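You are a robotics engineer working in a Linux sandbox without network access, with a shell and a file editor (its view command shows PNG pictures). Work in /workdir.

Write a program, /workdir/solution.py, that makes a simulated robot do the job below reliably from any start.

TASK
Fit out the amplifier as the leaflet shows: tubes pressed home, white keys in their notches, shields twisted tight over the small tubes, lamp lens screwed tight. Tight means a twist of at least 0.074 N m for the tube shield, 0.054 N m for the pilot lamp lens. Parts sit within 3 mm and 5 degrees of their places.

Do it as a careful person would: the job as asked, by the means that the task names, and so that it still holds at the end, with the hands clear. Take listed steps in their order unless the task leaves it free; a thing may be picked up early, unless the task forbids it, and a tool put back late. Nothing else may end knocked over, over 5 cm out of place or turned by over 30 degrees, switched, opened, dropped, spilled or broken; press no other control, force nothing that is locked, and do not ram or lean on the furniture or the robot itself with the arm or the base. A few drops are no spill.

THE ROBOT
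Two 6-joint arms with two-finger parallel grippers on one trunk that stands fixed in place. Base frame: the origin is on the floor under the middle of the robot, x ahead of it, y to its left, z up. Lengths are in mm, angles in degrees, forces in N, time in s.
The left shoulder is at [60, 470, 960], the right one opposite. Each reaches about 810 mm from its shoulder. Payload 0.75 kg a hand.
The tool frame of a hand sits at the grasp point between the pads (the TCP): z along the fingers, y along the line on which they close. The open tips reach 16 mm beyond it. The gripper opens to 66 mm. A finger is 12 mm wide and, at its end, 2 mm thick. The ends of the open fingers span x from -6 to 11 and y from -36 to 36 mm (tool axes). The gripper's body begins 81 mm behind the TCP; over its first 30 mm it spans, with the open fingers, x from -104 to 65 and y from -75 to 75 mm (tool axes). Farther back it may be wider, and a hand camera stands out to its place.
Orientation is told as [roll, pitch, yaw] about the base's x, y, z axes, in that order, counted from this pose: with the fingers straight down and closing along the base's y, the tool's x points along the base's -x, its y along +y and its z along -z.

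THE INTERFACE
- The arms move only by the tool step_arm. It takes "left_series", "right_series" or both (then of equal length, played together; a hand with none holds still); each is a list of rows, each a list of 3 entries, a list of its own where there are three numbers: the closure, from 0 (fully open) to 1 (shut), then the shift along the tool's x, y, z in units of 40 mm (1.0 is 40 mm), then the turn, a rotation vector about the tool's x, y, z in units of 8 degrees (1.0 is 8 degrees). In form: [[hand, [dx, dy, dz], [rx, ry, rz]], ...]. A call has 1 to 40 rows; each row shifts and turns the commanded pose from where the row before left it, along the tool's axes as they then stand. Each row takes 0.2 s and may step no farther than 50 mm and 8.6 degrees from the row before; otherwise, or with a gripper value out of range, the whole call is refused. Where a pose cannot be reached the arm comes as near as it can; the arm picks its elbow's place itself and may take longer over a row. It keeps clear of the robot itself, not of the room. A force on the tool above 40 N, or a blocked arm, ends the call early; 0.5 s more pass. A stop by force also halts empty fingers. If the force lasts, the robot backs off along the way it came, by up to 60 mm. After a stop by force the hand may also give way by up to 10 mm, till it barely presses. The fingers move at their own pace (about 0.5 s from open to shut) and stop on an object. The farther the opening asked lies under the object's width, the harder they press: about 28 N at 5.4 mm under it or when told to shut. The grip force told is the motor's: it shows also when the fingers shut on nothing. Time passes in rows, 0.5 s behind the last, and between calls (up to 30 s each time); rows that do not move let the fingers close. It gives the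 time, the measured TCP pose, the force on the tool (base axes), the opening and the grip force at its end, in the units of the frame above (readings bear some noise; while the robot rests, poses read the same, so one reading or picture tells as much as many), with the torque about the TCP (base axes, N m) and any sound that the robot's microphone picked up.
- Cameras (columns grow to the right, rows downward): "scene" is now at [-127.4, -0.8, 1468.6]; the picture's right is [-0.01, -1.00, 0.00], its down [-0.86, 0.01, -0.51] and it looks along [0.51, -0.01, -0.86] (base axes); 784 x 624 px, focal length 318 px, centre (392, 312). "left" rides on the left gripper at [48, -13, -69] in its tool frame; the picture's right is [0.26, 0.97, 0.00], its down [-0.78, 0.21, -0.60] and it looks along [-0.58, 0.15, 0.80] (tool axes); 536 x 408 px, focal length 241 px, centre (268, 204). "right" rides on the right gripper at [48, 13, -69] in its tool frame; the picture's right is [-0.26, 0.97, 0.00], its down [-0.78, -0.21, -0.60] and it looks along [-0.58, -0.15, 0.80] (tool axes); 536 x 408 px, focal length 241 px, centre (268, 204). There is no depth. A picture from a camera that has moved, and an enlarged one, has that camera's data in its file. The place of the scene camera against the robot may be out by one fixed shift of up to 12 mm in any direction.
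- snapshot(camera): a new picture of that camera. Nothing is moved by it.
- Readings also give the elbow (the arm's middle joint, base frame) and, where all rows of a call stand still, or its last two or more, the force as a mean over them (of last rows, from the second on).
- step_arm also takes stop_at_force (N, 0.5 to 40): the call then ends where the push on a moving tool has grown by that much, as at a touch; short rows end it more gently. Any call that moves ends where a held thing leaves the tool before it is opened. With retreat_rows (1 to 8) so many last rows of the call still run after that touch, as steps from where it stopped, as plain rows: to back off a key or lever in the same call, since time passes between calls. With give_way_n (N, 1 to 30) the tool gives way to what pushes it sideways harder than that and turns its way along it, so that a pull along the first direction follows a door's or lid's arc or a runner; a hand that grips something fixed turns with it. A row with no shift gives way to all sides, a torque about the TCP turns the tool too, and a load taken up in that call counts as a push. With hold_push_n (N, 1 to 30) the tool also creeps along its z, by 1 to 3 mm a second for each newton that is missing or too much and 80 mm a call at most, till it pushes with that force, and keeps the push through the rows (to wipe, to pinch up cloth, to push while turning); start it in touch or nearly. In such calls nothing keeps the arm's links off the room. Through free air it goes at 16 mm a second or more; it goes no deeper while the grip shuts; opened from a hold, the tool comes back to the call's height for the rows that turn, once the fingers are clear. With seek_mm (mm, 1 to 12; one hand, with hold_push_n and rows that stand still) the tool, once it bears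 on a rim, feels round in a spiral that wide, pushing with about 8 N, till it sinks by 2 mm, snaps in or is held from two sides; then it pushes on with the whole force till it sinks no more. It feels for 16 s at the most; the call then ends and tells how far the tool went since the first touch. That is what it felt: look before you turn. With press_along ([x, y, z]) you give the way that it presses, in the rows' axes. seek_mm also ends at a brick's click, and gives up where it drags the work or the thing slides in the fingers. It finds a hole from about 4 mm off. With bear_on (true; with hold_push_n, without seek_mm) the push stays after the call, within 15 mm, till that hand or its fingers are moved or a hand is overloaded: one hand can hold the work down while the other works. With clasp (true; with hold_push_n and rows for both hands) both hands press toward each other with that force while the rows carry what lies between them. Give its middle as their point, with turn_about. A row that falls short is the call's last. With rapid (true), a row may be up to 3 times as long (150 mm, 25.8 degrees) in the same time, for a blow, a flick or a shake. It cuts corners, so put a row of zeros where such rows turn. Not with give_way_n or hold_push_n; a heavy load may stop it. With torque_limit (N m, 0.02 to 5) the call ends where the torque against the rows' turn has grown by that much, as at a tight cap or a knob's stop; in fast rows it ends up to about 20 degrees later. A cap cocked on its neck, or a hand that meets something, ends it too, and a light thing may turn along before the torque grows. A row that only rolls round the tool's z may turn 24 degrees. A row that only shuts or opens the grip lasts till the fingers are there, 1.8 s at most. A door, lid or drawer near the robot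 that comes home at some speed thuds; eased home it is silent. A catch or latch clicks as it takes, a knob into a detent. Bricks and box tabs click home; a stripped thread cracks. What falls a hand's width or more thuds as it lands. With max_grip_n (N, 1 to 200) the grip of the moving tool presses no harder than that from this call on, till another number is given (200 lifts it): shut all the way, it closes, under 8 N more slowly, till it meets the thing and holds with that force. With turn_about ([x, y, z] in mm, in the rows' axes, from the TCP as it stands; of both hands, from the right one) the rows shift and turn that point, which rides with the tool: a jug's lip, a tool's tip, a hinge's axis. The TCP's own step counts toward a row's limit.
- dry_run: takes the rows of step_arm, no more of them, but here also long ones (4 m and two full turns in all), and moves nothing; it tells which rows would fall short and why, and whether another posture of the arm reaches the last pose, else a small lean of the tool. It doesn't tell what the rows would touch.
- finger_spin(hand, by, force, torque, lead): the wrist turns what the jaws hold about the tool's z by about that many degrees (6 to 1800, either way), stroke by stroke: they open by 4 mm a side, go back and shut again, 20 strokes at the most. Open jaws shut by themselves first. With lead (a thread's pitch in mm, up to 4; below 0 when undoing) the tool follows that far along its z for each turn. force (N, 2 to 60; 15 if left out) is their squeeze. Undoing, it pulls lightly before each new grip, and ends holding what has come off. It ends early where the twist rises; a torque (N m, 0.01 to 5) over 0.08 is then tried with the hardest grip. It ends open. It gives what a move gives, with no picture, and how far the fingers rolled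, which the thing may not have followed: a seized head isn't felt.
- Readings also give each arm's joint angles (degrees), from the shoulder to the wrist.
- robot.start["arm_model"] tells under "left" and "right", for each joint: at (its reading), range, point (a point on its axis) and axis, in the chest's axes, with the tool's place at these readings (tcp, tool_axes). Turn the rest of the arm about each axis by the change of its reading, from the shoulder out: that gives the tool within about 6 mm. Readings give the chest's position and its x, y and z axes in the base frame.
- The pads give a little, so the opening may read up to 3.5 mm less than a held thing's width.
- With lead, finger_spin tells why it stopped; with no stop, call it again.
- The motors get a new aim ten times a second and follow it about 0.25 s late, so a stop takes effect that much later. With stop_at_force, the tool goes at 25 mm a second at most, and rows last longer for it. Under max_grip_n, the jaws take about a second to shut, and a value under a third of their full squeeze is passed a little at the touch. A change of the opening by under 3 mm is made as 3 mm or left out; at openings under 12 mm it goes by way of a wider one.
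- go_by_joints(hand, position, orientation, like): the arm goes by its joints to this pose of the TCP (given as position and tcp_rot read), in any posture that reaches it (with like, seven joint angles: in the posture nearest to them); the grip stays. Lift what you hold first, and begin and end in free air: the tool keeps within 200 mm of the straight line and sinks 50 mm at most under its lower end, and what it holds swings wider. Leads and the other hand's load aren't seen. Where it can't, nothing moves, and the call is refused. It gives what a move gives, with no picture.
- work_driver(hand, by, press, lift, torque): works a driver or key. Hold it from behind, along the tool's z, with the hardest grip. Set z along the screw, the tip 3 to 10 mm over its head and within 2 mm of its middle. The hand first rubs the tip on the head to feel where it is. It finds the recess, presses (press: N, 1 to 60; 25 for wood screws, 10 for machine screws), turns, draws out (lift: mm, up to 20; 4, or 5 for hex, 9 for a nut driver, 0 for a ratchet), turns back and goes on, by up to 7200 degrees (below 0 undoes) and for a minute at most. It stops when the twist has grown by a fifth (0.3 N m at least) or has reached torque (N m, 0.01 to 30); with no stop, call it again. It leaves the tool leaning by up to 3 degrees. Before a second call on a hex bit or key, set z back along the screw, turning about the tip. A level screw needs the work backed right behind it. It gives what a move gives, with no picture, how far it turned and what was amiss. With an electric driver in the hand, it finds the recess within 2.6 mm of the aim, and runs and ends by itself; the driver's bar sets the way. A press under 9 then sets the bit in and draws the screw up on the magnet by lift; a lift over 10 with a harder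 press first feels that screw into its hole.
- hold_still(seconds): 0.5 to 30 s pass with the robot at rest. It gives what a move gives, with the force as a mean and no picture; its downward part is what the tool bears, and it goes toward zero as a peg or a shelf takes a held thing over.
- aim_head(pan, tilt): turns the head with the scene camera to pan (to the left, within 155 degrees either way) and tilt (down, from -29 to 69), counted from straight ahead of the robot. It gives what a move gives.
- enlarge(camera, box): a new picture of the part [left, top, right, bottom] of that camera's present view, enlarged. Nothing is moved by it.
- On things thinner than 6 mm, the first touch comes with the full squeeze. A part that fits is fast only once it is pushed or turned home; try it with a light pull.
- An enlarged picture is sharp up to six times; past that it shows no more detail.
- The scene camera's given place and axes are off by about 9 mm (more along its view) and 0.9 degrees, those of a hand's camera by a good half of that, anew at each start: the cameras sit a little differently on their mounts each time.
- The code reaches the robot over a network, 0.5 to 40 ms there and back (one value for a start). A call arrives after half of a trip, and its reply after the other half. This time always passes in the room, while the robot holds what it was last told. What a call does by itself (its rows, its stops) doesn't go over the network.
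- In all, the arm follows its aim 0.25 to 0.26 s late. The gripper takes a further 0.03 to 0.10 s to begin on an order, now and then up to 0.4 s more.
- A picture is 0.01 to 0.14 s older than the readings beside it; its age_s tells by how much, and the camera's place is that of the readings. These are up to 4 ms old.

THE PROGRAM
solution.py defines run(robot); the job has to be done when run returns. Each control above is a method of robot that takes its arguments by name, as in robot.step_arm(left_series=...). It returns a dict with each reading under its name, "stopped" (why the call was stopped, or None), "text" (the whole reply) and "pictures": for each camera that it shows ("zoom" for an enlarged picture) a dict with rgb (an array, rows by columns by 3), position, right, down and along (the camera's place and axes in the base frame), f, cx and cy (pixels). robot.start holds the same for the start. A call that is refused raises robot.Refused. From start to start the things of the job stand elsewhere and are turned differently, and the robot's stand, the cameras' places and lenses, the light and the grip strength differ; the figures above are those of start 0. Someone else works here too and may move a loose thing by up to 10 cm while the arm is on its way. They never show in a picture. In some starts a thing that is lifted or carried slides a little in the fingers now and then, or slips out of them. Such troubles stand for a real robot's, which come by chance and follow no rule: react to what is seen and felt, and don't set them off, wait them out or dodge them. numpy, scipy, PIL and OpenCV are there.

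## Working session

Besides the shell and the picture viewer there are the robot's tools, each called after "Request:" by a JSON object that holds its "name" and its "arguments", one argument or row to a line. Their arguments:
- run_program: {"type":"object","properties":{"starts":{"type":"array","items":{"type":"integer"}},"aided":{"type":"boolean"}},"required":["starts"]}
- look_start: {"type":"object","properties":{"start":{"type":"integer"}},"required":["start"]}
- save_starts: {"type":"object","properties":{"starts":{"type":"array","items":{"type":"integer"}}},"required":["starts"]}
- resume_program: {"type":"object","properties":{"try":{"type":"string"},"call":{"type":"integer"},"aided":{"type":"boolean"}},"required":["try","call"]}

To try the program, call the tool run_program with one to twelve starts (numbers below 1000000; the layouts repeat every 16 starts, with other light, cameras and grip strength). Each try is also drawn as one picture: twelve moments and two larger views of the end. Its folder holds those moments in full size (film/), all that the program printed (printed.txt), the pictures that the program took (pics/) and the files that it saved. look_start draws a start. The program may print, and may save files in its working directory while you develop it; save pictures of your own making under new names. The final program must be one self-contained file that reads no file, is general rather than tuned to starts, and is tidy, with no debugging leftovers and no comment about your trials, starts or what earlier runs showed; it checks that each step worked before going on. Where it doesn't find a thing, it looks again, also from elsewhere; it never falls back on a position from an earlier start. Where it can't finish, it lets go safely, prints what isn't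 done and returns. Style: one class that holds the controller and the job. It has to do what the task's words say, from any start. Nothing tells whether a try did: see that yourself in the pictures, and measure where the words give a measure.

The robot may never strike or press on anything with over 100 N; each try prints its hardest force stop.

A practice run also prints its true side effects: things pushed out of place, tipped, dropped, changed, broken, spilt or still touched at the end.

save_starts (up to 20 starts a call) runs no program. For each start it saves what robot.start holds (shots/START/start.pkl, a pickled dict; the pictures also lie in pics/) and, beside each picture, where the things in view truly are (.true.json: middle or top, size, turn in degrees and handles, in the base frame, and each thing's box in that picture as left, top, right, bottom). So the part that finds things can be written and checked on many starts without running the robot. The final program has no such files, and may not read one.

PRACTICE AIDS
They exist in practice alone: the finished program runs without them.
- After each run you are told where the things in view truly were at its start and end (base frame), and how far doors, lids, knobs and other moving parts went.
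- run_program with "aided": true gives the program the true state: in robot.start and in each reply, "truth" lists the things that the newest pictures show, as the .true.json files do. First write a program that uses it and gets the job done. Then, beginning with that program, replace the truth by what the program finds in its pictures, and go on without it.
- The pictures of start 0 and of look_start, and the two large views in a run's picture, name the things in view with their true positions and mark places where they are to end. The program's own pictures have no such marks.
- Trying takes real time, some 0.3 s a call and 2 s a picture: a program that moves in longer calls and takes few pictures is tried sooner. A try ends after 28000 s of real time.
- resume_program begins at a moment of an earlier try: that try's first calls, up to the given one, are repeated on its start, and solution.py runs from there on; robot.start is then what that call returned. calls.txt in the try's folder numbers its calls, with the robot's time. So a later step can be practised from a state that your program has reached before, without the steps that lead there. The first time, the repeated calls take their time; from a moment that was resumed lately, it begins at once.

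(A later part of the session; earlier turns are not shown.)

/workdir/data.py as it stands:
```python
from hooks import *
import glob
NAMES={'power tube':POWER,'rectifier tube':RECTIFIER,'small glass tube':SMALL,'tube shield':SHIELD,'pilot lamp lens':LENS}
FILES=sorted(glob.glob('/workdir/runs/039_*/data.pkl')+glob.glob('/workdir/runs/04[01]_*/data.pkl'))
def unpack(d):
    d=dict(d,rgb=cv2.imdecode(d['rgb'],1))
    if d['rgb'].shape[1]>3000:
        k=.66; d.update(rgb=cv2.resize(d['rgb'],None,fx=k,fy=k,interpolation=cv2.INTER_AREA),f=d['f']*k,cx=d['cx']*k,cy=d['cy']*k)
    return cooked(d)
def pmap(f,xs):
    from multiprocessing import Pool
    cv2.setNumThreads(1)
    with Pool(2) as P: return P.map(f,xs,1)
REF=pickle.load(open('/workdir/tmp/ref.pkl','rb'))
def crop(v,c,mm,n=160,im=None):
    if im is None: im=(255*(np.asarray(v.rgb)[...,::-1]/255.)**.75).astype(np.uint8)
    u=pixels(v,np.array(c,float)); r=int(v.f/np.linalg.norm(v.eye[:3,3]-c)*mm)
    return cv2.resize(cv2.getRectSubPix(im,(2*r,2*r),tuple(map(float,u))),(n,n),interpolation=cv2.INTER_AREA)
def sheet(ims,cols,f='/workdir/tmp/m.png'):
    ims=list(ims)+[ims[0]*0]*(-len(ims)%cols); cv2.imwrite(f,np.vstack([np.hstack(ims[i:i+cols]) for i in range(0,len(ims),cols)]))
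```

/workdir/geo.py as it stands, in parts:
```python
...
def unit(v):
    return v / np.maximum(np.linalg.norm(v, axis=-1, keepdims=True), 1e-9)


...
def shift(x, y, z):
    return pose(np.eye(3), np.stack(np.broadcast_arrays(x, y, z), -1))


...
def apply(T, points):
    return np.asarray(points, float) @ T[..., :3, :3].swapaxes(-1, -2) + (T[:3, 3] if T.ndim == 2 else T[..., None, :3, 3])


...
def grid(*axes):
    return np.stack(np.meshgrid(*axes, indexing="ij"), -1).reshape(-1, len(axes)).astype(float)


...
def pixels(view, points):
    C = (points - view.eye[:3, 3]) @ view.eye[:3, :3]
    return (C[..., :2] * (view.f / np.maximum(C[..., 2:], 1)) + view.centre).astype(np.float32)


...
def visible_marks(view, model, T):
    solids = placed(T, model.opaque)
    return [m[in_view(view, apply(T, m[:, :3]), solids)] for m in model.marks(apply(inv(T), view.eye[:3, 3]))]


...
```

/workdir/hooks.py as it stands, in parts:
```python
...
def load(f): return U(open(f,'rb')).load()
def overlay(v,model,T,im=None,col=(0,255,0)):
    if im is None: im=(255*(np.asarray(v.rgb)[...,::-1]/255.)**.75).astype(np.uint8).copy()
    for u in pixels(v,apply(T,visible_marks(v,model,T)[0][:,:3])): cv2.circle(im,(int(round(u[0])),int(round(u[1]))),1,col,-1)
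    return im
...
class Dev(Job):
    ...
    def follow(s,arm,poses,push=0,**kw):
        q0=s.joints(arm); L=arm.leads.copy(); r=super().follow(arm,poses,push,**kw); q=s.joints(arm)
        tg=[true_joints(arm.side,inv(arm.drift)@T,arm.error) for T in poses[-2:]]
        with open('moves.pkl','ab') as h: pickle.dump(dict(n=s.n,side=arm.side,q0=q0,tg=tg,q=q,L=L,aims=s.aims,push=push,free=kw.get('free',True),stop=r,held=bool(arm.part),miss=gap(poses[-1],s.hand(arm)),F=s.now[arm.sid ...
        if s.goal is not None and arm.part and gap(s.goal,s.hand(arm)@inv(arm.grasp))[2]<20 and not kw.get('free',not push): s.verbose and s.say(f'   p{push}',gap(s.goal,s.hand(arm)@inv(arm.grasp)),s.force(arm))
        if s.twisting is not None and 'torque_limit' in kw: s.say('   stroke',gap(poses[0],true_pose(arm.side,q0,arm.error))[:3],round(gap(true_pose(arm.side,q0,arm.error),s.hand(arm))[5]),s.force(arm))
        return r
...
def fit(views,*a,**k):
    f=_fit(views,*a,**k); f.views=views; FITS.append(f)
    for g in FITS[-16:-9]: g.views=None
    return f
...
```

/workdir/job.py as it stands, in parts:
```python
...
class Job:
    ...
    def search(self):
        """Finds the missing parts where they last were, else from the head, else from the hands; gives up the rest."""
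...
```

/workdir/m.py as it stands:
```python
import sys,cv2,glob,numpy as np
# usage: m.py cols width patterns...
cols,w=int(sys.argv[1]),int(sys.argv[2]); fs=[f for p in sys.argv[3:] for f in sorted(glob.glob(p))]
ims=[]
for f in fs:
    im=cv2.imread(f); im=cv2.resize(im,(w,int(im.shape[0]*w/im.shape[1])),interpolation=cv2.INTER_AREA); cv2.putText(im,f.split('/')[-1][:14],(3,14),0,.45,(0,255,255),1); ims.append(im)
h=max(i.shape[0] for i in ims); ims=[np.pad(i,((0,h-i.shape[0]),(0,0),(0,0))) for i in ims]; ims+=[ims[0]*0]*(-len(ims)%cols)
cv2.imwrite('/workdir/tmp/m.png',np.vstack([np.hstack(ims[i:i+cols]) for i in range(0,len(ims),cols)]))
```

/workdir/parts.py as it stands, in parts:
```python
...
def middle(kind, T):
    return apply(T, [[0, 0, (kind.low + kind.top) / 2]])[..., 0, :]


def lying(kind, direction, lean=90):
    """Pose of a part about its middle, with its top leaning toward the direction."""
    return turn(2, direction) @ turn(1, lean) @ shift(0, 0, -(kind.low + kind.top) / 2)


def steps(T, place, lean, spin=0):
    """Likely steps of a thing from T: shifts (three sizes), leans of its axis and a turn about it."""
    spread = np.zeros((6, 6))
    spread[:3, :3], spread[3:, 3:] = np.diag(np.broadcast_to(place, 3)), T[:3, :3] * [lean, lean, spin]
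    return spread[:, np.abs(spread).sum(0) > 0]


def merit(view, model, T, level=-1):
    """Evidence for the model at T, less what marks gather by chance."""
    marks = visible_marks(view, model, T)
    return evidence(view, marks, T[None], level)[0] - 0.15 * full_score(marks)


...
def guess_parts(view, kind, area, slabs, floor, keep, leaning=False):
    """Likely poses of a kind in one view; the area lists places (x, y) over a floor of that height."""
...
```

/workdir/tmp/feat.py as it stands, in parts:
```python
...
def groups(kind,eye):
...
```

View /workdir/tmp/m.png

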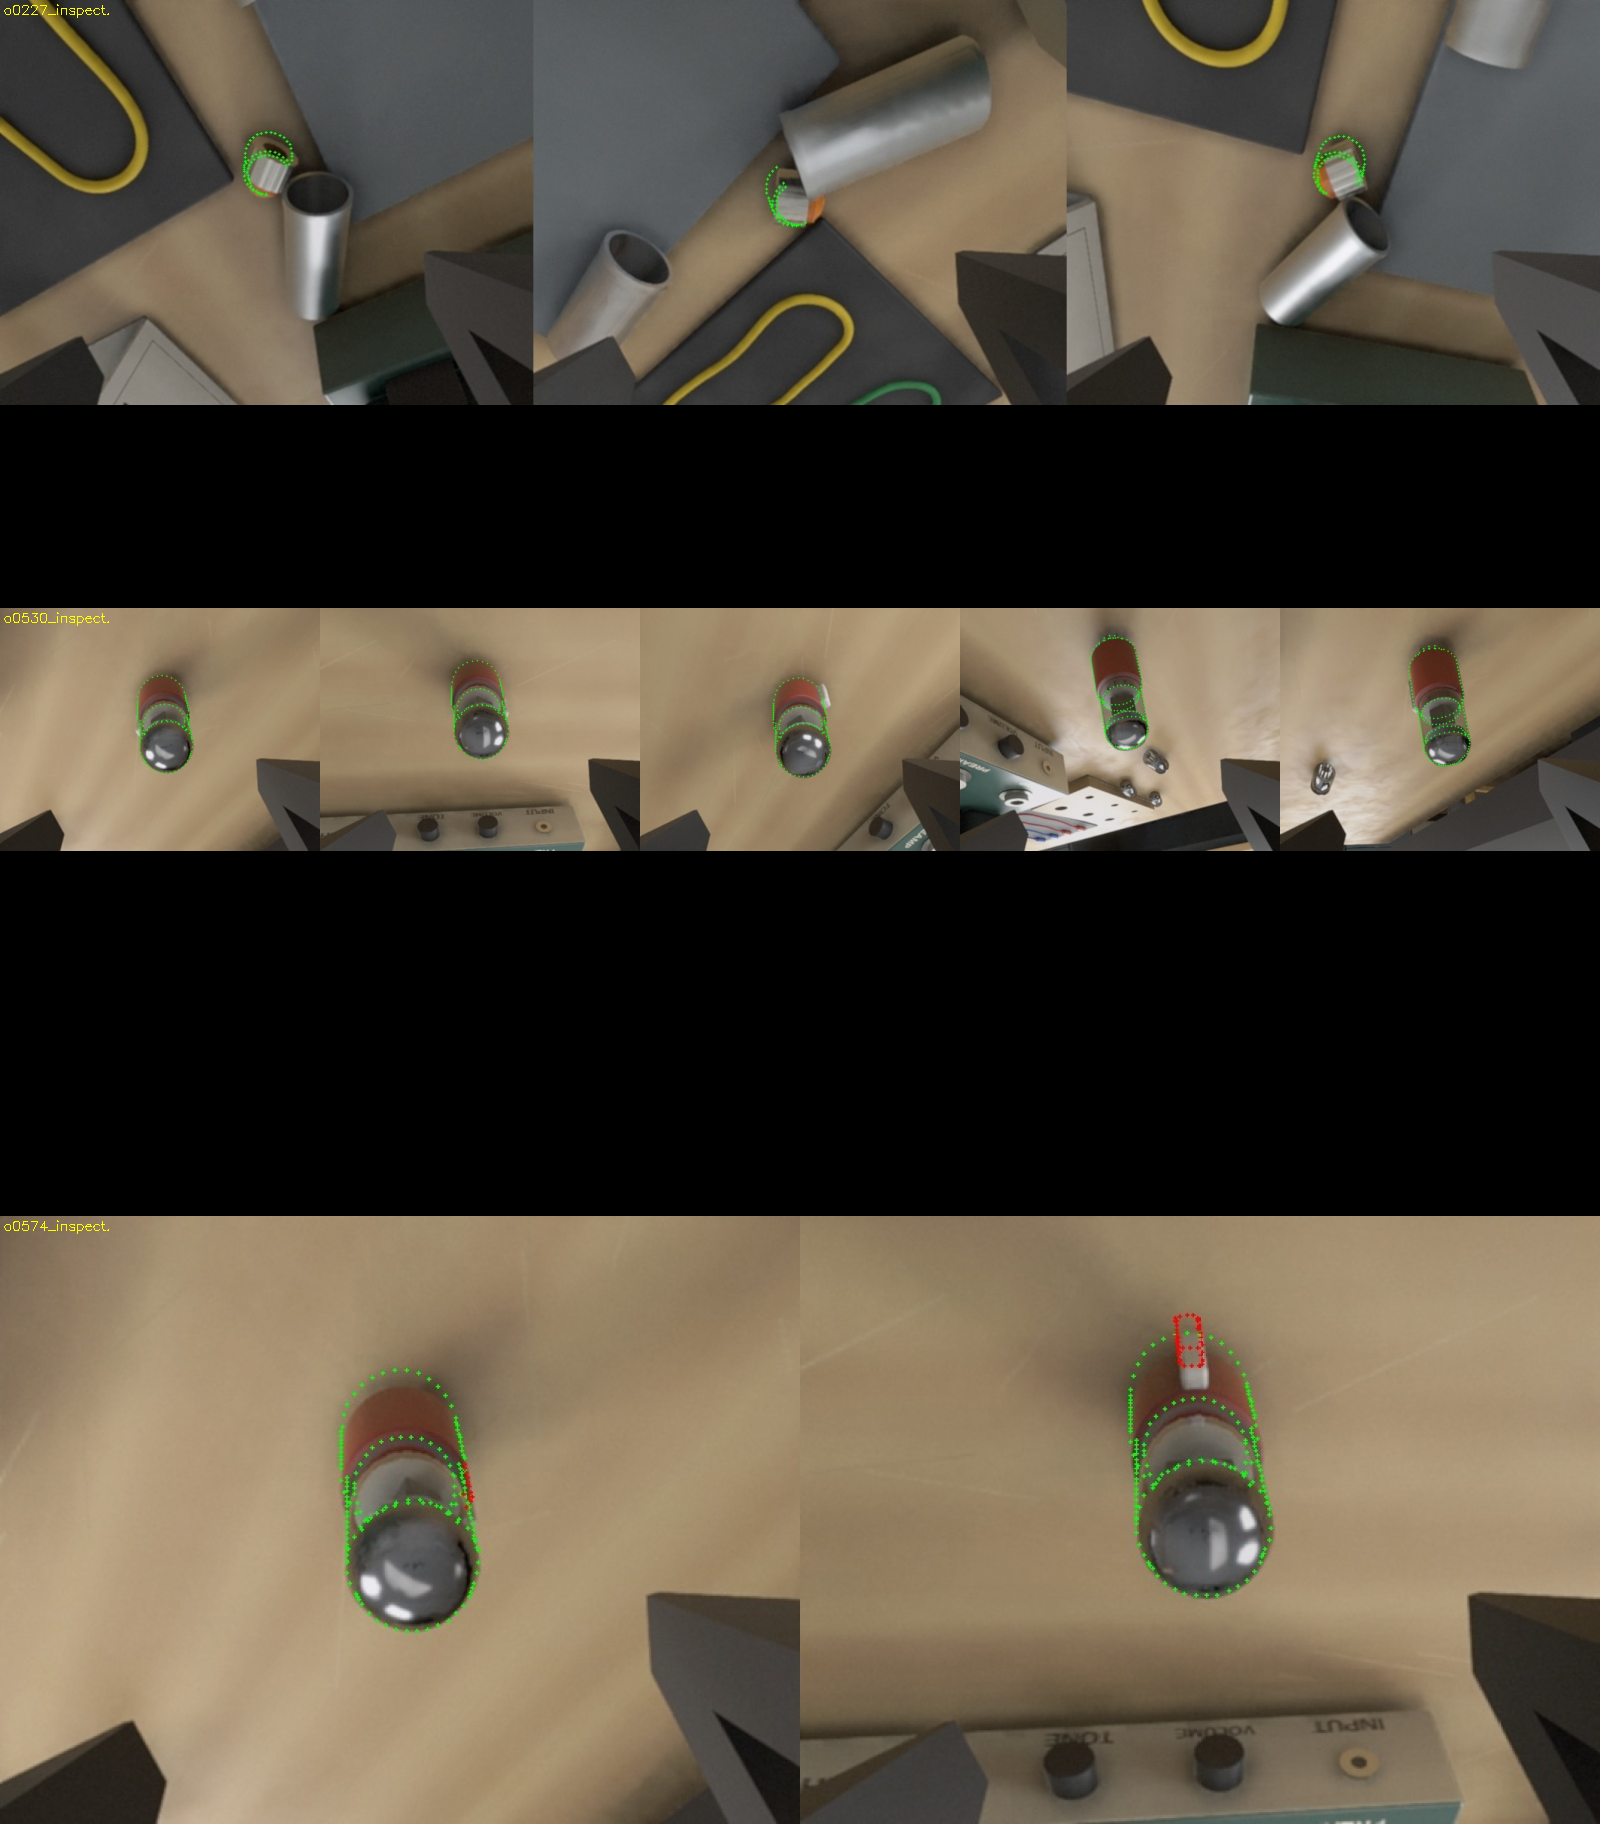

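```bash
cd /workdir; cat > lg.sh <<'E'
#!/bin/bash
# usage: lg.sh run from to  (brief log) ; V=1 for all lines, I=1 to keep good inspections
f=runs/$1/printed.txt
if [ -z "$V" ]; then flt='STATE\|  follow\|  hold\|  learn\|  took\|\]    p\|  stroke\|survey amp\|recover\|torque grew\|heard: snap\|^$\|^ \|^\. \|\] height'; else flt='STATE\|^$\|torque grew\|^\. '; fi
if [ -z "$I$V" ]; then flt="$flt"'\|inspect .* 2 [a-z ]* m\([5-9][0-9]\|1[0-9][0-9]\) '; fi
grep -v "$flt" $f | awk -v a=${2:-0} -v b=${3:-99999} '{ if (match($0,/^\[[0-9]+\]/)) n=substr($0,2,RLENGTH-2)+0; if (n>=a && n<=b) print }' | sed 's/| true-est/|/; s/  */ /g; s/\[ /[/g; s/\. / /g; s/\.\]/]/g; s/slack14 //; s/ linf//; s/camv //; s/ tube / /' | cut -c1-${W:-120}
E
for i in 17 18 19 20 21 22 23; do echo == $i; ./lg.sh 041_start$i | grep -v 'Traceback\|Error\|END'; done
```

```text
== 17
[229] take power left cost 2/4 depth7 beta50 -> seat
[259] slide left cost 8 [22 0 0]
== 18
[119] inspect [542 -329 763] 3 shield m68 l30 [546 -329 764] tilt90 | [-3.2 -0.7 -2 ] tilt 91/90
[162] inspect [533 282 793] 3 power m87 [532 281 791] tilt0 key 124 True | [0.9 0.9 1.8] tilt 0/0 key0
[223] inspect [464 165 751] 2 small m49 l38 [463 163 749] tilt89 | [1.4 0.2 0.7] tilt 90/89
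[223] take power left cost 1/1 depth1 beta30 -> seat
[255] take power left cost 1/3 depth4 beta50 -> seat
[291] take rectifier left cost 2/10 depth9 beta60 -> seat
[327] take small left cost 0/0 depth0 beta10 -> seat
[356] take small left cost 8/8 depth7 beta50 slack9 -> seat
[383] slide left cost 14 [11 19.1 0 ]
== 19
[128] inspect [579 207 779] 5 rectifier m73 [579 207 779] tilt23 key -26 False | [2.6 -0.6 0.1] tilt 22/23 key-5
[238] inspect [516 217 756] 2 small m48 l48 [526 218 749] tilt89 | [0.4 -0.2 0.8] tilt 90/89
[238] take power left cost 1/2 depth1 beta30 -> seat
[266] take power left cost 0/2 depth4 beta50 -> seat
[302] take rectifier left cost 2/20 depth2 beta40 -> stand
[364] inspect [372 0 777] 5 rectifier m97 [372 0 779] tilt0 key -73 False | [0.4 -1.4 -1 ] tilt 0/0 key-0
[364] take rectifier left cost 0/18 depth0 beta10 -> stand
[407] take rectifier right cost 4/6 depth5 beta40 -> seat
[438] take small left cost 0/0 depth0 beta10 -> seat
[510] take small left cost 2/2 depth7 beta60 -> seat
[548] slide left cost 10 [22 0 0]
== 20
[182] inspect [578 350 793] 3 power m72 [580 349 792] tilt0 key 124 True | [-3.6 2.3 1 ] tilt 0/0 key2
[208] take power left cost 2/2 depth2 beta40 -> seat
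[236] take power left cost 0/2 depth4 beta50 -> seat
[265] take rectifier left cost 3/8 depth9 beta60 -> seat
[299] take small left cost 8/11 depth9 beta90 -> seat
[333] slide left cost 9 [19.1 11 0 ]
== 21
[89] inspect [504 -281 763] 3 shield m75 l60 [501 -280 761] tilt90 | [2.2 -0.3 2.5] tilt 90/90
[120] inspect [562 -100 754] 3 shield m75 l38 [561 -100 753] tilt90 | [1 -0.4 1.1] tilt 90/90
[167] inspect [559 460 793] 3 power m91 [558 460 791] tilt0 key -142 True | [-0.7 -1.9 2.4] tilt 0/0 key2
[223] take power left cost 0/0 depth2 beta30 -> seat
[254] take power left cost 0/1 depth4 beta50 -> seat
[289] take rectifier left cost 0/3 depth4 beta60 -> seat
[321] take small left cost 0/0 depth0 beta10 -> seat
[345] take small left cost 2/2 depth7 beta50 -> seat
[375] take small left cost 3/3 depth7 beta50 -> seat
[418] stop: step_arm stopped in row 2 (left hand): it sank and bears again, or is held from two sides; the commanded pos
[418] seek 3 [-0.5 -1 1.5 0 -0.9 -0.3]
[424] take shield right cost 2/15 depth5 beta40 -> stand
[470] take shield left cost 0/1 depth5 beta60 -> seat
[522] tighten shield 1 left 120 tilt10
[538] turned 109 True
[540] take shield right cost 5/21 depth7 beta90 -> lie
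[584] take shield left cost 2/3 depth6 beta70 -> seat
[636] tighten shield 2 left 90 tilt20
[652] turned 95 True
[703] take shield left cost 1/2 depth6 beta70 -> seat
[750] tighten shield 3 left 100 tilt30
[767] turned 126 True
[769] take lens right cost 7/9 depth2 beta20 -> seat
[800] stop: step_arm stopped in row 2 (right hand): it sank and bears again, or is held from two sides; the commanded po
[800] seek 16 [-0.3 1.4 1.4 0.6 -0.9 -0.4]
[816] tighten pilot lamp lens right 90 tilt30
[916] turned 1096 True
The amplifier is fitted out.
== 22
[86] inspect [623 -397 757] 3 shield m71 l58 [618 -395 760] tilt84 | [2.2 -0.4 1 ] tilt 84/84
[104] inspect [531 -388 758] 3 shield m78 l35 [528 -421 762] tilt91 | [2.4 -0.6 0.7] tilt 90/91
[219] take power left cost 4/6 depth4 beta50 -> seat
[253] take power left cost 0/12 depth0 beta10 -> stand
[317] inspect [369 1 784] 5 power m69 [370 1 782] tilt0 key -101 True | [-0.2 0.8 1.6] tilt 0/0 key2
[317] take power right cost 0/0 depth2 beta40 -> seat
Trouble: there is no way to grasp the rectifier
[371] drag rectifier left cost 31 [-105 0 0] from [556.1 113.9 752.8]
[395] take rectifier left cost 2/15 depth7 beta50 -> stand
Trouble: the rectifier is no longer where it was
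[428] inspect [457 115 753] 3 rectifier m66 l211 [402 87 753] tilt90 | [2 1.6 4.7] tilt 92/90
[428] take rectifier left cost 4/17 depth11 beta70 -> stand
[467] take rectifier right cost 4/4 depth3 beta30 -> seat
[516] seek 17 [3.1 9.5 7 1.1 -2.4 1.1]
[532] stop: step_arm stopped in row 2 (right hand): it sank and bears again, or is held from two sides; the commanded po
[532] seek 9 [0.5 -1.3 -4.2 0.6 -1.7 0.8]
[536] slide left cost 14 [11 19.1 0 ]
== 23
[87] inspect [517 -345 763] 3 shield m73 l23 [518 -345 763] tilt90 | [-0.2 -0.3 0.4] tilt 90/90
[172] inspect [491 334 752] 3 small m65 [532 316 778] tilt0 | [0.4 0.2 0.5] tilt 0/0
[209] inspect [686 303 756] 2 rectifier m22 [681 314 780] tilt25 REJECT 
[228] take power left cost 4/6 depth4 beta50 -> seat
[263] take power left cost 0/12 depth0 beta10 -> stand
[315] inspect [370 -1 784] 3 power m94 [371 -1 784] tilt0 key 152 True | [-2 1 0.4] tilt 0/0 key-1
[315] take power right cost 0/0 depth2 beta40 -> seat
[348] slide left cost 20 [-22 0 0]
```

```bash
cd /workdir; V=1 W=150 ./lg.sh 041_start22 467 536; echo; V=1 W=150 ./lg.sh 041_start19 438 510 | grep -v follow | head -40
```

```text
[467] inspect [370 0 776] 2 rectifier m72 [371 -0 778] tilt0 key 103 True | [0.2 3.4 -0.2] tilt 0/0 key3
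[467] take rectifier right cost 4/4 depth3 beta30 -> seat
[476] follow m0.54/160 [1.6 2.1 0 ] | [-1.4 1.3 -0.3] tilt 0/0 key3
[478] follow m0.46/244 [-0.2 0.1 0.1] | [-1.2 1.3 -0.3] tilt 0/0 key3
[487] took F[0 -1.8 -1.6] M[-0.04, -0.03, 0.03] w27.5 g26.2 [-0.2 -0.6 -0.4 -0.3 -0 -0.2]
[494] hold 41 47 48 12 [0.4 0.9 0.8 0.6 -0.6 -6.7] | [-2.8 -0.9 -0.2] tilt 1/2 key10
[494] learn right m0.71 n351 [0.2 0.2 0.1 -0.2 0.1 -0.1]
[496] hold 34 51 52 7 [1.4 4.6 -0.1 5.6 -0.9 -0 ] | [-3.6 -2.6 0.3] tilt 2/6 key10
[496] learn right m0.66 n237 [0.2 0.4 -0.2 -0.2 0 -0 ]
[503] p0 [2.2 3.6 8.9 0.7 -0.8 0.2] F[-1.6 0.5 2.6] M[0.13, -0.08, -0.07] w27.3 g25.9
[504] p8 [2.5 5.2 8.6 0.8 -0.8 0.2] F[-7.1 -2.9 11.6] M[-0.01, 0.01, -0.01] w27.3 g26.5
[508] hold 58 62 63 12 [0.6 -0.3 0.7 -0.5 -1.2 -2.2] | [-4.3 -4 0.9] tilt 8/2 key10
[508] learn right m0.70 n425 [-0.5 -0.2 -0.6 -0 0.1 -0.1]
[510] hold 38 38 42 6 [0.8 -0.4 0.2 -0.2 -1 0 ] | [-3.1 -3.2 1.4] tilt 9/1 key9
[510] learn right m0.68 n190 [-0.2 0.1 -0.1 0.1 0.1 -0 ]
[514] p0 [2.3 1.8 12.4 0.2 -1 0.1] F[0.5 0 0.9] M[-0.01, 0.1, 0.03] w27.0 g25.9
[515] p8 [4.2 0.7 17.3 0 -1.5 0 ] F[-1.8 -0.1 0.1] M[0.11, -0.09, -0.03] w27.0 g25.9
[516] seek 17 [3.1 9.5 7 1.1 -2.4 1.1]
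[517] p6 [-0.2 -2.5 8.2 0.4 -1 4.1] F[6.5 4.6 18.5] M[0.09, -0.13, 0.04] w27.0 g25.7
[521] hold 47 59 59 15 [0 0.4 1 0.5 -0.5 -0.7] | [-2.3 -0.2 1.7] tilt 2/0 key3
[521] learn right m0.72 n290 [-0.2 0 -0.1 -0.1 0 -0.1]
[523] hold 45 54 55 15 [-0.1 0.7 0.6 0.8 0.4 1 ] | [-2.1 -0.4 1.6] tilt 2/1 key3
[523] learn right m0.70 n199 [-0.3 -0.1 -2.5 -0.3 0.2 -0 ]
[530] p0 [1.4 -0.3 10.9 0.2 -0.8 0 ] F[-3.3 -1 -0.1] M[0.1, -0.08, -0.04] w27.0 g26.5
[531] p8 [1.4 -2.6 10.9 -0.4 -0.8 0 ] F[-1.2 0.2 -2.4] M[0.06, -0.08, -0.03] w27.0 g25.8
[532] stop: step_arm stopped in row 2 (right hand): it sank and bears again, or is held from two sides; the commanded pose is now t
[532] seek 9 [0.5 -1.3 -4.2 0.6 -1.7 0.8]
[533] heard: snap
[533] p15 [0.8 0.5 -6.2 0.7 -1.7 0.9] F[-8.8 -2.7 20.1] M[-0.01, -0.18, -0.2] w27.0 g25.7
[534] p0 [0.3 0.5 -5.7 0.4 -1.6 0.9] F[-11.4 -5.2 -3.7] M[0.23, -0.26, -0.14] w27.0 g26.0
[536] slide left cost 14 [11 19.1 0 ]

[438] take small left cost 0/0 depth0 beta10 -> seat
[452] took F[-2.4 0.1 -1.8] M[-0.06, -0.12, 0.02] w19.8 g27.8 [-0.8 0 -2 0.1 0.5 -0 ]
[455] hold 31 32 31 [0.7 1.2 0.1 2.3 -0.4 -0 ] | [-0.2 -0.2 -0.9] tilt 2/2
[455] learn left m0.69 n370 [-0 0.1 -0.3 -0 0.1 -0 ]
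[457] hold 23 18 19 [0.3 0 -0.2 -0.1 -0.4 0 ] | [0.1 -0.2 -0.1] tilt 0/0
[457] learn left m0.79 n152 [-0.2 0.2 -0.3 -0 -0.1 -0.1]
[464] p0 [0.7 -0.2 0.7 -0.1 0.2 0 ] F[-1.1 0.9 5 ] M[-0.04, -0.01, 0.03] w19.8 g27.7
[465] heard: snap
[465] p8 [0.4 0.4 -0.7 -0.1 0.2 -0.1] F[2.4 -1.6 19.6] M[0.3, 0.21, 0.04] w19.8 g28.0
[466] p0 [0.1 0.4 -0.5 -0 0.2 -0.1] F[-0.7 0 0.1] M[0.04, -0.11, -0.01] w19.8 g27.9
[468] take small left cost 14/29 END depth10 beta90 cam^ -> lie
[484] took F[-2.2 1 -0.5] M[-0.02, -0.05, -0.03] w52.9 g28.0 [-0.2 0.4 -0 -0.1 -0 -0 ]
[490] hold 54 53 56 [-1.2 0.4 0.4 -0 0 0.7] | [-0.2 -0.5 0.6] tilt 92/90
[510] inspect [370 -0 749] 2 small m67 l62 [370 -1 750] tilt88 | [-0.2 -0.6 -0.5] tilt 90/88
[510] take small left cost 2/2 depth7 beta60 -> seat
```

```bash
cd /workdir; ./py m.py 3 520 'runs/041_start22/o049[0-9]_hold.jpg' 'runs/041_start22/o05[0-2]*_hold.jpg'
```

```text
(no output)
```

View /workdir/tmp/m.png

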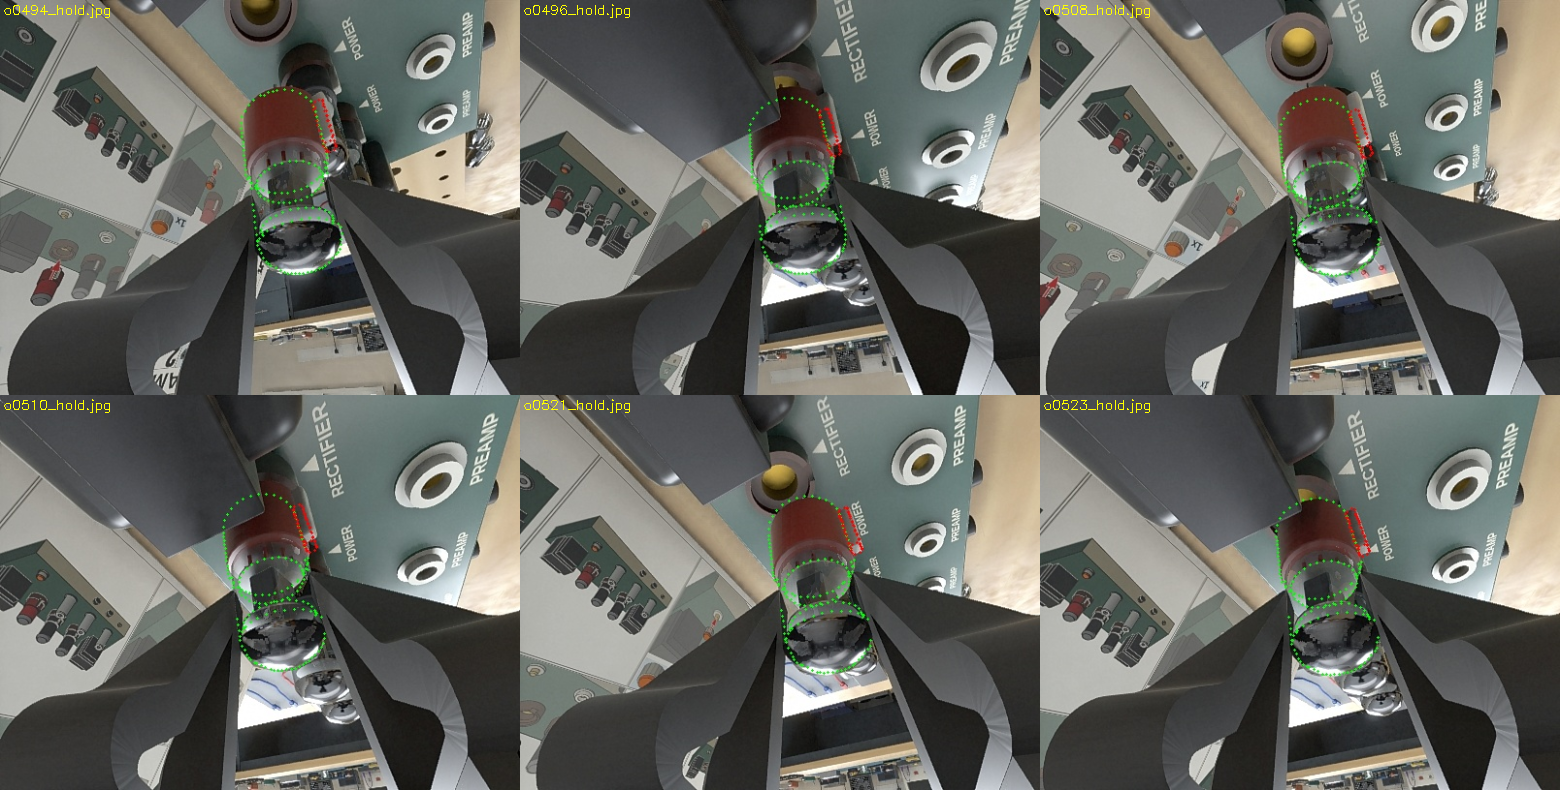

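```bash
cd /workdir; cat > thold2.py <<'E'
import sys,re,glob,numpy as np
rows={}
for f in sorted(sum((glob.glob(f'runs/{r}_*/printed.txt') for r in sys.argv[1:]),[])):
    kind=None
    for l in open(f):
        m=re.match(r'\[\d+\] take (\w+)',l)
        if m: kind=m[1]; info=re.search(r'(left|right).*(beta\d+)',l).groups()
        m=re.match(r'\[(\d+)\]   hold ([-\d ]+) \[(.*?)\] \| true-est \[(.*?)\] tilt (\d+)/(\d+)(?: key(-?\d+))?',l)
        if m:
            ch=np.array(m[3].split(),float); e=np.array(m[4].split(),float); 
            if kind in('power','rectifier') and int(m[6])<20: e[0]+=2*(m[7] is not None and abs(int(m[7]))<20)
            rows.setdefault(kind,[]).append((f[5:16],m[1],info,m[2],ch,e,int(m[5]),int(m[6]),m[7]))
for k,r in rows.items():
    E=np.array([x[5] for x in r]); print(k,len(r),'rms',np.sqrt((E**2).mean(0)).round(1),'jumps',sum(np.linalg.norm(x[4][:5])>3 for x in r))
    for x in r:
        if np.linalg.norm(x[5][:2])>2.8 or abs(x[6]-x[7])>3 or (x[8] and abs(int(x[8]))>4): print('   ',x[0],x[1],*x[2],x[3],x[4].round().astype(int),x[5].round(1),x[6],x[7],x[8])
E
./py thold2.py 041
```

```text
power 32 rms [0.6 0.7 1.1] jumps 0
rectifier 19 rms [1.2 1.7 1.1] jumps 1
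    041_start16 488 left beta50 56 58 56 [0 0 0 0 0 0] [-1.5  0.8  1.4] 1 1 -116
    041_start22 450 left beta70 63 80 79 [-1  0  0 -1  0  0] [2.3 3.8 2.6] 1 0 16
    041_start22 494 right beta30 41 47 48 12 [ 0  1  1  1 -1 -7] [-0.8 -0.9 -0.2] 1 2 10
    041_start22 496 right beta30 34 51 52 7 [ 1  5  0  6 -1  0] [-1.6 -2.6  0.3] 2 6 10
    041_start22 508 right beta30 58 62 63 12 [ 1  0  1  0 -1 -2] [-2.3 -4.   0.9] 8 2 10
    041_start22 510 right beta30 38 38 42 6 [ 1  0  0  0 -1  0] [-1.1 -3.2  1.4] 9 1 9
small 21 rms [0.8 0.5 0.5] jumps 1
    041_start21 411 left beta50 27 26 29 [1 0 0 0 0 0] [ 0.6 -0.   0.1] 5 0 None
shield 9 rms [0.3 0.8 0.7] jumps 1
lens 2 rms [0.2 1.4 2.1] jumps 0
```

```bash
cd /workdir; cat > tkey2.py <<'E'
import sys,re,glob,numpy as np
for f in sorted(sum((glob.glob(f'runs/{r}_*/printed.txt') for r in sys.argv[1:]),[])):
    s=None;out=[]
    for l in open(f):
        m=re.match(r'\[\d+\] take (\w+)',l)
        if m:
            s=None
            if m[1] in('power','rectifier') and 'seat' in l: s=[]; out.append(s)
        if s is None: continue
        m=re.match(r'\[(\d+)\]   follow.* key(-?\d+)',l)
        if m: s[:]=[m[2]+'>']
        m=re.match(r'\[(\d+)\]   hold ([-\d ]+) \[(.*?)\] .* key(-?\d+)',l)
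        if m: s.append(f"{m[4]}({float(m[3].split()[5]):.0f},s{m[2].split()[-1]})")
    print(f[5:16],' | '.join(' '.join(s) for s in out if s))
E
./py tkey2.py 041 038 037 036 2>&1 | cut -c1-200; ls runs | cut -c1-3 | uniq -c | tail -12 | tr '\n' ' '
```

```text
036_start17 0> -1(1,s24) -0(-0,s22) | 1> 0(0,s33) -0(-0,s38) | -3> | -3> -3(-0,s-5) -3(-0,s-40) | -1> -0(0,s27) -1(-0,s28)
036_start18 0> -0(0,s35) 1(-1,s33) | -7> -3(-4,s25) 0(-3,s23) | 0> 0(1,s23) -0(-0,s28)
036_start20 1> 0(1,s35) 1(-1,s35) | 1> 0(1,s21) 1(-1,s25) | 0> -0(0,s28) 0(-0,s30)
036_start25 -2> 1(-3,s31) 1(0,s31) | -132> -131(-0,s-27) -131(-0,s-26) -130(0,s-31) -130(0,s-28)
037_start25 
038_start18 
038_start25 
041_start16 -0> 0(-0,s28) 1(-1,s29) | -1> -0(-0,s22) 0(-0,s24)
041_start17 -0> 0(1,s19) 1(-1,s22)
041_start18 0> -0(0,s31) 1(-1,s28) | -0> -1(1,s21) -2(0,s25) | 0> -1(0,s18) -0(-0,s27)
041_start19 -0> 1(-1,s29) 1(-0,s30) | 1> -1(2,s21) -0(-1,s17) | 0> -0(1,s22) -1(-0,s22)
041_start20 2> -1(3,s22) 1(-2,s22) | -2> -1(-1,s22) -0(-1,s20) | 0> 0(0,s18) -0(0,s25)
041_start21 1> 1(1,s20) 1(0,s22) | 2> -2(3,s24) -1(-0,s25) | -0> -0(0,s9) 1(-1,s18)
041_start22 0> -0(0,s16) -0(0,s16) | 2> 0(2,s25) -0(0,s30) | 3> 10(-7,s12) 10(-0,s7) 10(-2,s12) 9(0,s6) 3(-1,s15) 3(1,s15)
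041_start23 0> 0(0,s18) -1(0,s16) | -1> 1(-1,s22) -0(0,s23)
      1 030       1 031       1 032       1 033       1 034       1 035       4 036       1 037       2 038       8 039       9 040       8 041 
```

```bash
cd /workdir; cat > tin.py <<'E'
from data import *
def get(f):
    vs,place,slabs=load(f); return [unpack(v) for v in vs],place,slabs
if __name__=='__main__':
    views,place,slabs=get('runs/041_start16/inspect_574.pkl')
    for v in views:
        u=pixels(v,np.array([329,-1,765.])+16*unit((v.eye[:3,3]-[329,-1,765])*[1,1,0])+[0,8,0]).astype(int); c=cv2.blur(v.rgb,(5,5))[u[1],u[0]]; r,g,b=np.log(c+6.); print(c,r-g,g-b,v.tones[:,u[1],u[0]])
    views,place,slabs=get('runs/041_start16/inspect_227.pkl')
    area = place[:2] + grid(*[np.arange(-45, 46, 3)] * 2)
    ims=[]
    for v in views:
        for g in guess_parts(v,LENS,area,slabs,TABLE,2,True):
            T=fit(views,LENS,g.T,steps(g.T,(2,2,3),4),middle(LENS,g.T),(0,1,2,3),120,3).T
            print(middle(LENS,g.T),g.T[:3,2].round(2),[round(merit(w,LENS.rough,g.T,1)) for w in views],'->',middle(LENS,T),T[:3,2].round(2),[round(merit(w,LENS.rough,T)) for w in views],[round(merit(w,LENS,T)) for w in views])
    best=max((fit(views,LENS,T,steps(T,(2,2,1),8),middle(LENS,T)) for T in shift(582,-314,749.3)@lying(LENS,np.arange(0,360,30))),key=lambda f:f.score); T=best.T
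    print(middle(LENS,T),T[:3,2].round(2),[round(merit(w,LENS.rough,T)) for w in views],[round(merit(w,LENS,T)) for w in views])
    for v in views: ims+=[crop(v,middle(LENS,T),22,260),crop(v,middle(LENS,T),22,260,overlay(v,LENS,T)),crop(v,middle(LENS,T),22,260,np.dstack([(v.tones[k].clip(0)*255).astype(np.uint8) for k in (GLOSS,RED,AMBER)]))]
    sheet(ims,6)
E
./py tin.py
```

```text
[76 45 40] 0.4748936145399276 0.10318423623523065 [-1.  -0.8  1.  -1.   1.  -1.   0.   0.   0.   0. ]
[84 46 31] 0.5485659517488375 0.3403258059372032 [-1.  -0.9  1.  -1.   0.7 -1.   0.   0.   0.   0. ]
[ 579.2 -314.   749.5] [-0.7  0.7 -0. ] [42, 12, 26] -> [ 580.  -312.6  747.6] [-0.7  0.7  0.1] [10, 12, 8] [5, 6, 3]
[ 582.9 -314.4  749.5] [ 0.8  0.6 -0. ] [54, 33, 47] -> [ 581.3 -313.9  747.7] [ 0.7  0.7 -0.1] [32, 7, 38] [17, 4, 22]
[ 580.7 -316.9  752. ] [-0.4 -0.1  0.9] [56, -3, 27] -> [ 582.4 -315.5  749.1] [-0.3  0.1  0.9] [17, -2, 20] [9, -1, 10]
[ 579.9 -315.5  752. ] [0.4 0.1 0.9] [45, 9, 35] -> [ 581.5 -315.3  749.6] [0.3 0.1 1. ] [17, 3, 26] [8, 1, 15]
[ 583.5 -319.   750.5] [-0.3  0.9  0.1] [5, 8, 13] -> [ 580.1 -313.1  747.4] [-0.3  0.9  0.1] [8, 4, 11] [3, 2, 5]
[ 583.  -313.9  749.9] [0.8 0.6 0. ] [49, 34, 32] -> [ 581.4 -314.4  749.1] [ 0.7  0.7 -0.1] [24, 9, 41] [13, 4, 23]
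[ 581.3 -312.7  752. ] [-0.4  0.   0.9] [15, 17, 3] -> [ 582.3 -314.8  748. ] [-0.3  0.1  0.9] [11, 10, 21] [6, 4, 11]
[ 580.6 -314.6  751.9] [ 0.4 -0.1  0.9] [43, 15, 38] -> [ 581.1 -314.1  748.6] [ 0.3 -0.   0.9] [17, 5, 26] [9, 2, 15]
[ 579.7 -316.3  749.7] [-0.4  0.9 -0.1] [20, -2, 17] -> [ 580.6 -313.6  747. ] [-0.6  0.8 -0.1] [9, 8, 10] [4, 4, 5]
[ 581.4 -314.3  749.7] [0.8 0.6 0. ] [45, 23, 54] -> [ 581.5 -314.4  749. ] [ 0.7  0.7 -0.1] [25, 8, 41] [13, 4, 23]
[ 581.7 -315.7  750.2] [0.1 0.1 1. ] [47, 17, 52] -> [ 581.8 -315.2  749.1] [0.1 0.1 1. ] [14, 5, 31] [7, 2, 17]
[ 592.6 -307.4  752.7] [-0.5 -0.1  0.8] [-48, -35, -16] -> [ 595.4 -302.7  748.8] [-0.5 -0.1  0.8] [-15, -10, -17] [-8, -5, -9]
[ 581.4 -314.4  748.8] [ 0.7  0.7 -0.1] [28, 6, 43] [15, 3, 24]
```

View /workdir/tmp/m.png

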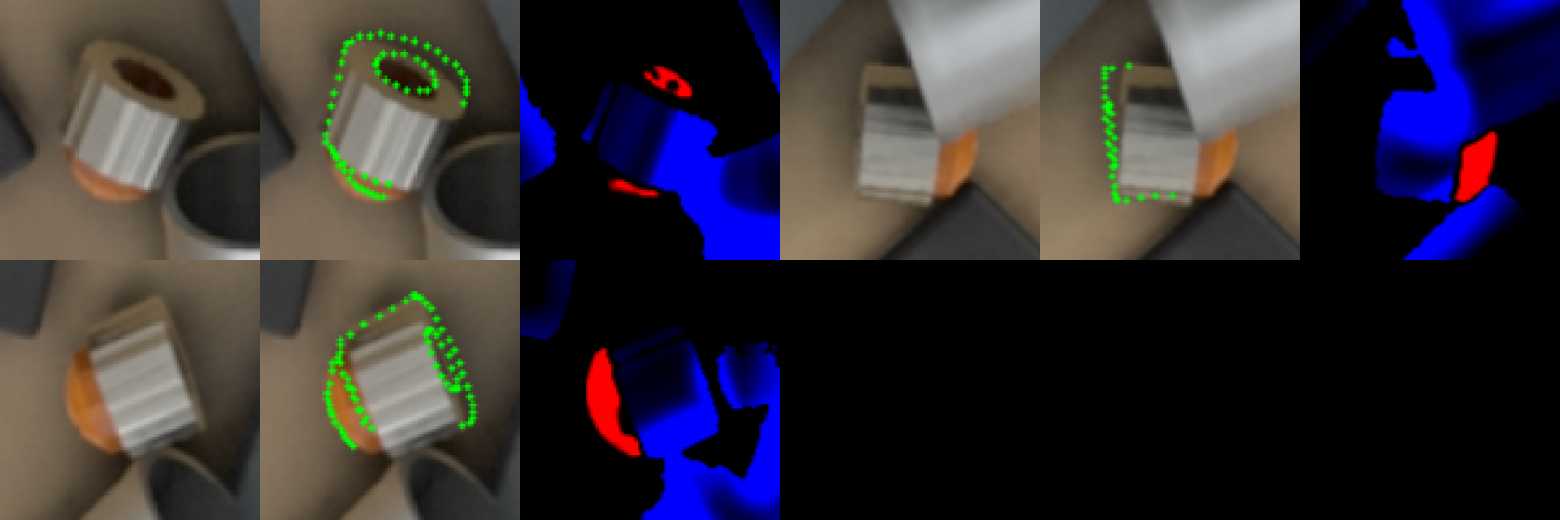

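```bash
cd /workdir; cat tmp/ev_id.py | head -40; cat > tmp/t.py <<'E'
from tin import *
def chroma(rgb,uv):
    uv=uv.astype(int); c=cv2.GaussianBlur(np.asarray(rgb,np.float32),(0,0),.8)[uv[:,1],uv[:,0]]; r,g,b=np.log(c+6).T; return np.c_[r-g,g-b]
def wood(rgb):
    r,g,b=np.log(np.asarray(rgb[::4,::4],np.float32)+6).transpose(2,0,1); m=(r-b>.25)&(r-b<.9)&(r-g>0); return np.median((r-g)[m]),np.median((g-b)[m])
def work(f):
    D=load(f); s=f[-11:-9]
    for k,T,m in REF[f]:
        t=D['cases'][k][1]; kind=NAMES[t['name']]
        if kind in(RECTIFIER,LENS) and m>.25:
            C=[];W=[]
            for d in D['cases'][k][0] if isinstance(D['cases'][k][0],list) else D['cases'][k][2]:
                v=unpack(d); tones=visible_marks(v,kind,T)[1]; tones=tones[(tones[:,3]==(RED if kind is RECTIFIER else AMBER))&(tones[:,4]>0)]
                if len(tones): C.append(chroma(v.rgb,pixels(v,apply(T,tones[:,:3])))); W.append(wood(v.rgb))
            C=np.vstack(C); s+=f' {kind.name[:3]} rg{np.percentile(C[:,0],(25,50,75)).round(2).tolist()} gb{np.percentile(C[:,1],(25,50,75)).round(2).tolist()} w{np.median(W,0).round(2).tolist()}'
    print(re.sub(r'(\.\d\d)\d+',r'\1',s),flush=True)
D=load(FILES[0]); print([type(x) for x in D['cases'][0]])
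pmap(work,FILES)
E
./py tmp/t.py
```

```text
from data import *
def work(f):
    D=load(f); ref={k:(Bag(kind=NAMES[D['cases'][k][1]['name']],T=T),m) for k,T,m in REF[f]}; n=f[-11:-9]; out=[]
    bad=[middle(t.kind,t.T) for t,m in ref.values() if m<.25]
    for k,(place,t,vs) in enumerate(D['cases']):
        if len(vs)<2 or (k in ref and ref[k][1]<.25) or any(np.linalg.norm(b-place)<110 for b in bad): continue
        if t is None and k%3: continue
        if only and (n+'_'+str(k)) not in only: continue
        views=[unpack(d) for d in vs[:2]]; t0=time.process_time()
        for v in views: v.blocked+=[shadow(v,p) for j,(p,m) in ref.items() if j!=k and (t is None or (p.kind.keyed and not ref[k][0].kind.keyed) or (j<k and p.kind.keyed==ref[k][0].kind.keyed))]
        r=identify(views,place,D['slabs'],TABLE); dt=time.process_time()-t0
        if r is None: out.append((n,k,'none' if t is None else 'MISS',0,0,0,0,dt)); continue
        c=middle(r.kind,r.T); p=min((p for p,m in ref.values()),key=lambda p:np.linalg.norm(middle(p.kind,p.T)-c)); d=np.linalg.norm(middle(p.kind,p.T)-c); a=angle_between(p.T[:3,2],r.T[:3,2])
        tag='false' if t is None else 'ok' if p.kind is r.kind and d<2 and a<6 else 'BAD'
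        out.append((n,k,tag,r.kind.name[:5]+('^' if upright(r.T) else ''),r.merit,r.lead,(round(d,1),round(a),p is ref.get(k,[0])[0]),dt))
        if tag=='BAD' or (tag=='false' and r.merit>35) or only: cv2.imwrite(f'tmp/id/{n}_{k}.png',np.hstack([crop(v,c,60,260,overlay(v,r.kind,r.T)) for v in views]))
    return out
only=sys.argv[1:]
os.system('rm -rf tmp/id; mkdir tmp/id')
R=sum(pmap(work,[f for f in FILES if not only or any(o[:2]==f[-11:-9] for o in only)]),[])
print('time',np.mean([r[-1] for r in R]).round(1))
for kind in sorted({r[3] for r in R if r[3]}):
    ok=[r for r in R if r[2]=='ok' and r[3]==kind]; fa=[r for r in R if r[2]=='false' and r[3]==kind]
    print(kind,len(ok),'merit',np.sort([r[4] for r in ok])[:6].round(),np.median([r[4] for r in ok] or [0]).round(),'lead',np.sort([r[5] for r in ok])[:6].round(),'false',len(fa),np.sort([r[4] for r in fa])[::-1][:6].round())
for r in R:
    if r[2] in('BAD','MISS') or (r[2]=='ok' and not r[6][2]) or only: print(r[:4],round(r[4]),round(min(r[5],99)),r[6])
[<class 'numpy.ndarray'>, <class 'dict'>, <class 'list'>]
33 rec rg[0.61, 0.72, 0.82] gb[0.05, 0.1, 0.16] w[0.15, 0.28] len rg[0.31, 0.6, 0.65] gb[0.2, 0.63, 0.82] w[0.18, 0.31]
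32 rec rg[0.8, 0.87, 0.91] gb[0.09, 0.12, 0.21] w[0.23, 0.31] len rg[0.25, 0.34, 0.49] gb[0.27, 0.36, 0.51] w[0.14, 0.28]
34 rec rg[0.47, 0.6, 0.69] gb[0.23, 0.31, 0.34] w[0.15, 0.27] len rg[0.28, 0.45, 0.6] gb[0.25, 0.49, 0.77] w[0.14, 0.31]
35 rec rg[0.49, 0.69, 0.83] gb[0.18, 0.24, 0.27] w[0.12, 0.28] len rg[0.34, 0.55, 0.64] gb[0.25, 0.5, 0.82] w[0.20, 0.33]
38 rec rg[0.52, 0.68, 0.82] gb[0.09, 0.13, 0.18] w[0.18, 0.31] len rg[0.28, 0.56, 0.63] gb[0.21, 0.53, 0.74] w[0.20, 0.34]
37 rec rg[0.47, 0.68, 0.78] gb[0.21, 0.26, 0.31] w[0.15, 0.28] len rg[0.4, 0.53, 0.64] gb[0.36, 0.51, 0.73] w[0.18, 0.33]
39 rec rg[0.75, 0.82, 0.86] gb[0.11, 0.14, 0.25] w[0.17, 0.31] len rg[0.31, 0.46, 0.56] gb[0.22, 0.41, 0.64] w[0.12, 0.31]
36 rec rg[0.35, 0.56, 0.69] gb[0.24, 0.29, 0.35] w[0.14, 0.28] len rg[0.24, 0.49, 0.6] gb[0.15, 0.43, 0.7] w[0.15, 0.28]
40 rec rg[0.16, 0.69, 0.81] gb[0.15, 0.31, 0.36] w[0.20, 0.34] len rg[0.2, 0.5, 0.58] gb[0.17, 0.53, 0.79] w[0.11, 0.28]
41 rec rg[0.52, 0.6, 0.72] gb[0.26, 0.3, 0.35] w[0.14, 0.30] len rg[0.3, 0.47, 0.55] gb[0.27, 0.5, 0.74] w[0.11, 0.28]
42 rec rg[0.15, 0.56, 0.66] gb[0.19, 0.29, 0.35] w[0.18, 0.30] len rg[0.39, 0.57, 0.61] gb[0.34, 0.64, 0.79] w[0.15, 0.31]
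43 rec rg[0.08, 0.72, 0.82] gb[0.07, 0.11, 0.15] w[0.12, 0.28] len rg[0.32, 0.57, 0.63] gb[0.23, 0.62, 0.78] w[0.17, 0.31]
44 rec rg[0.47, 0.58, 0.67] gb[0.27, 0.31, 0.36] w[0.15, 0.28] len rg[0.33, 0.55, 0.63] gb[0.25, 0.5, 0.74] w[0.18, 0.31]
45 rec rg[0.44, 0.62, 0.75] gb[0.24, 0.3, 0.34] w[0.14, 0.28] len rg[0.27, 0.49, 0.6] gb[0.19, 0.47, 0.69] w[0.15, 0.30]
46 rec rg[0.12, 0.48, 0.63] gb[0.18, 0.29, 0.34] w[0.17, 0.33] len rg[0.35, 0.53, 0.6] gb[0.3, 0.54, 0.83] w[0.15, 0.30]
47 rec rg[0.72, 0.81, 0.85] gb[0.08, 0.13, 0.2] w[0.14, 0.28] len rg[0.29, 0.57, 0.62] gb[0.22, 0.55, 0.76] w[0.17, 0.30]
```

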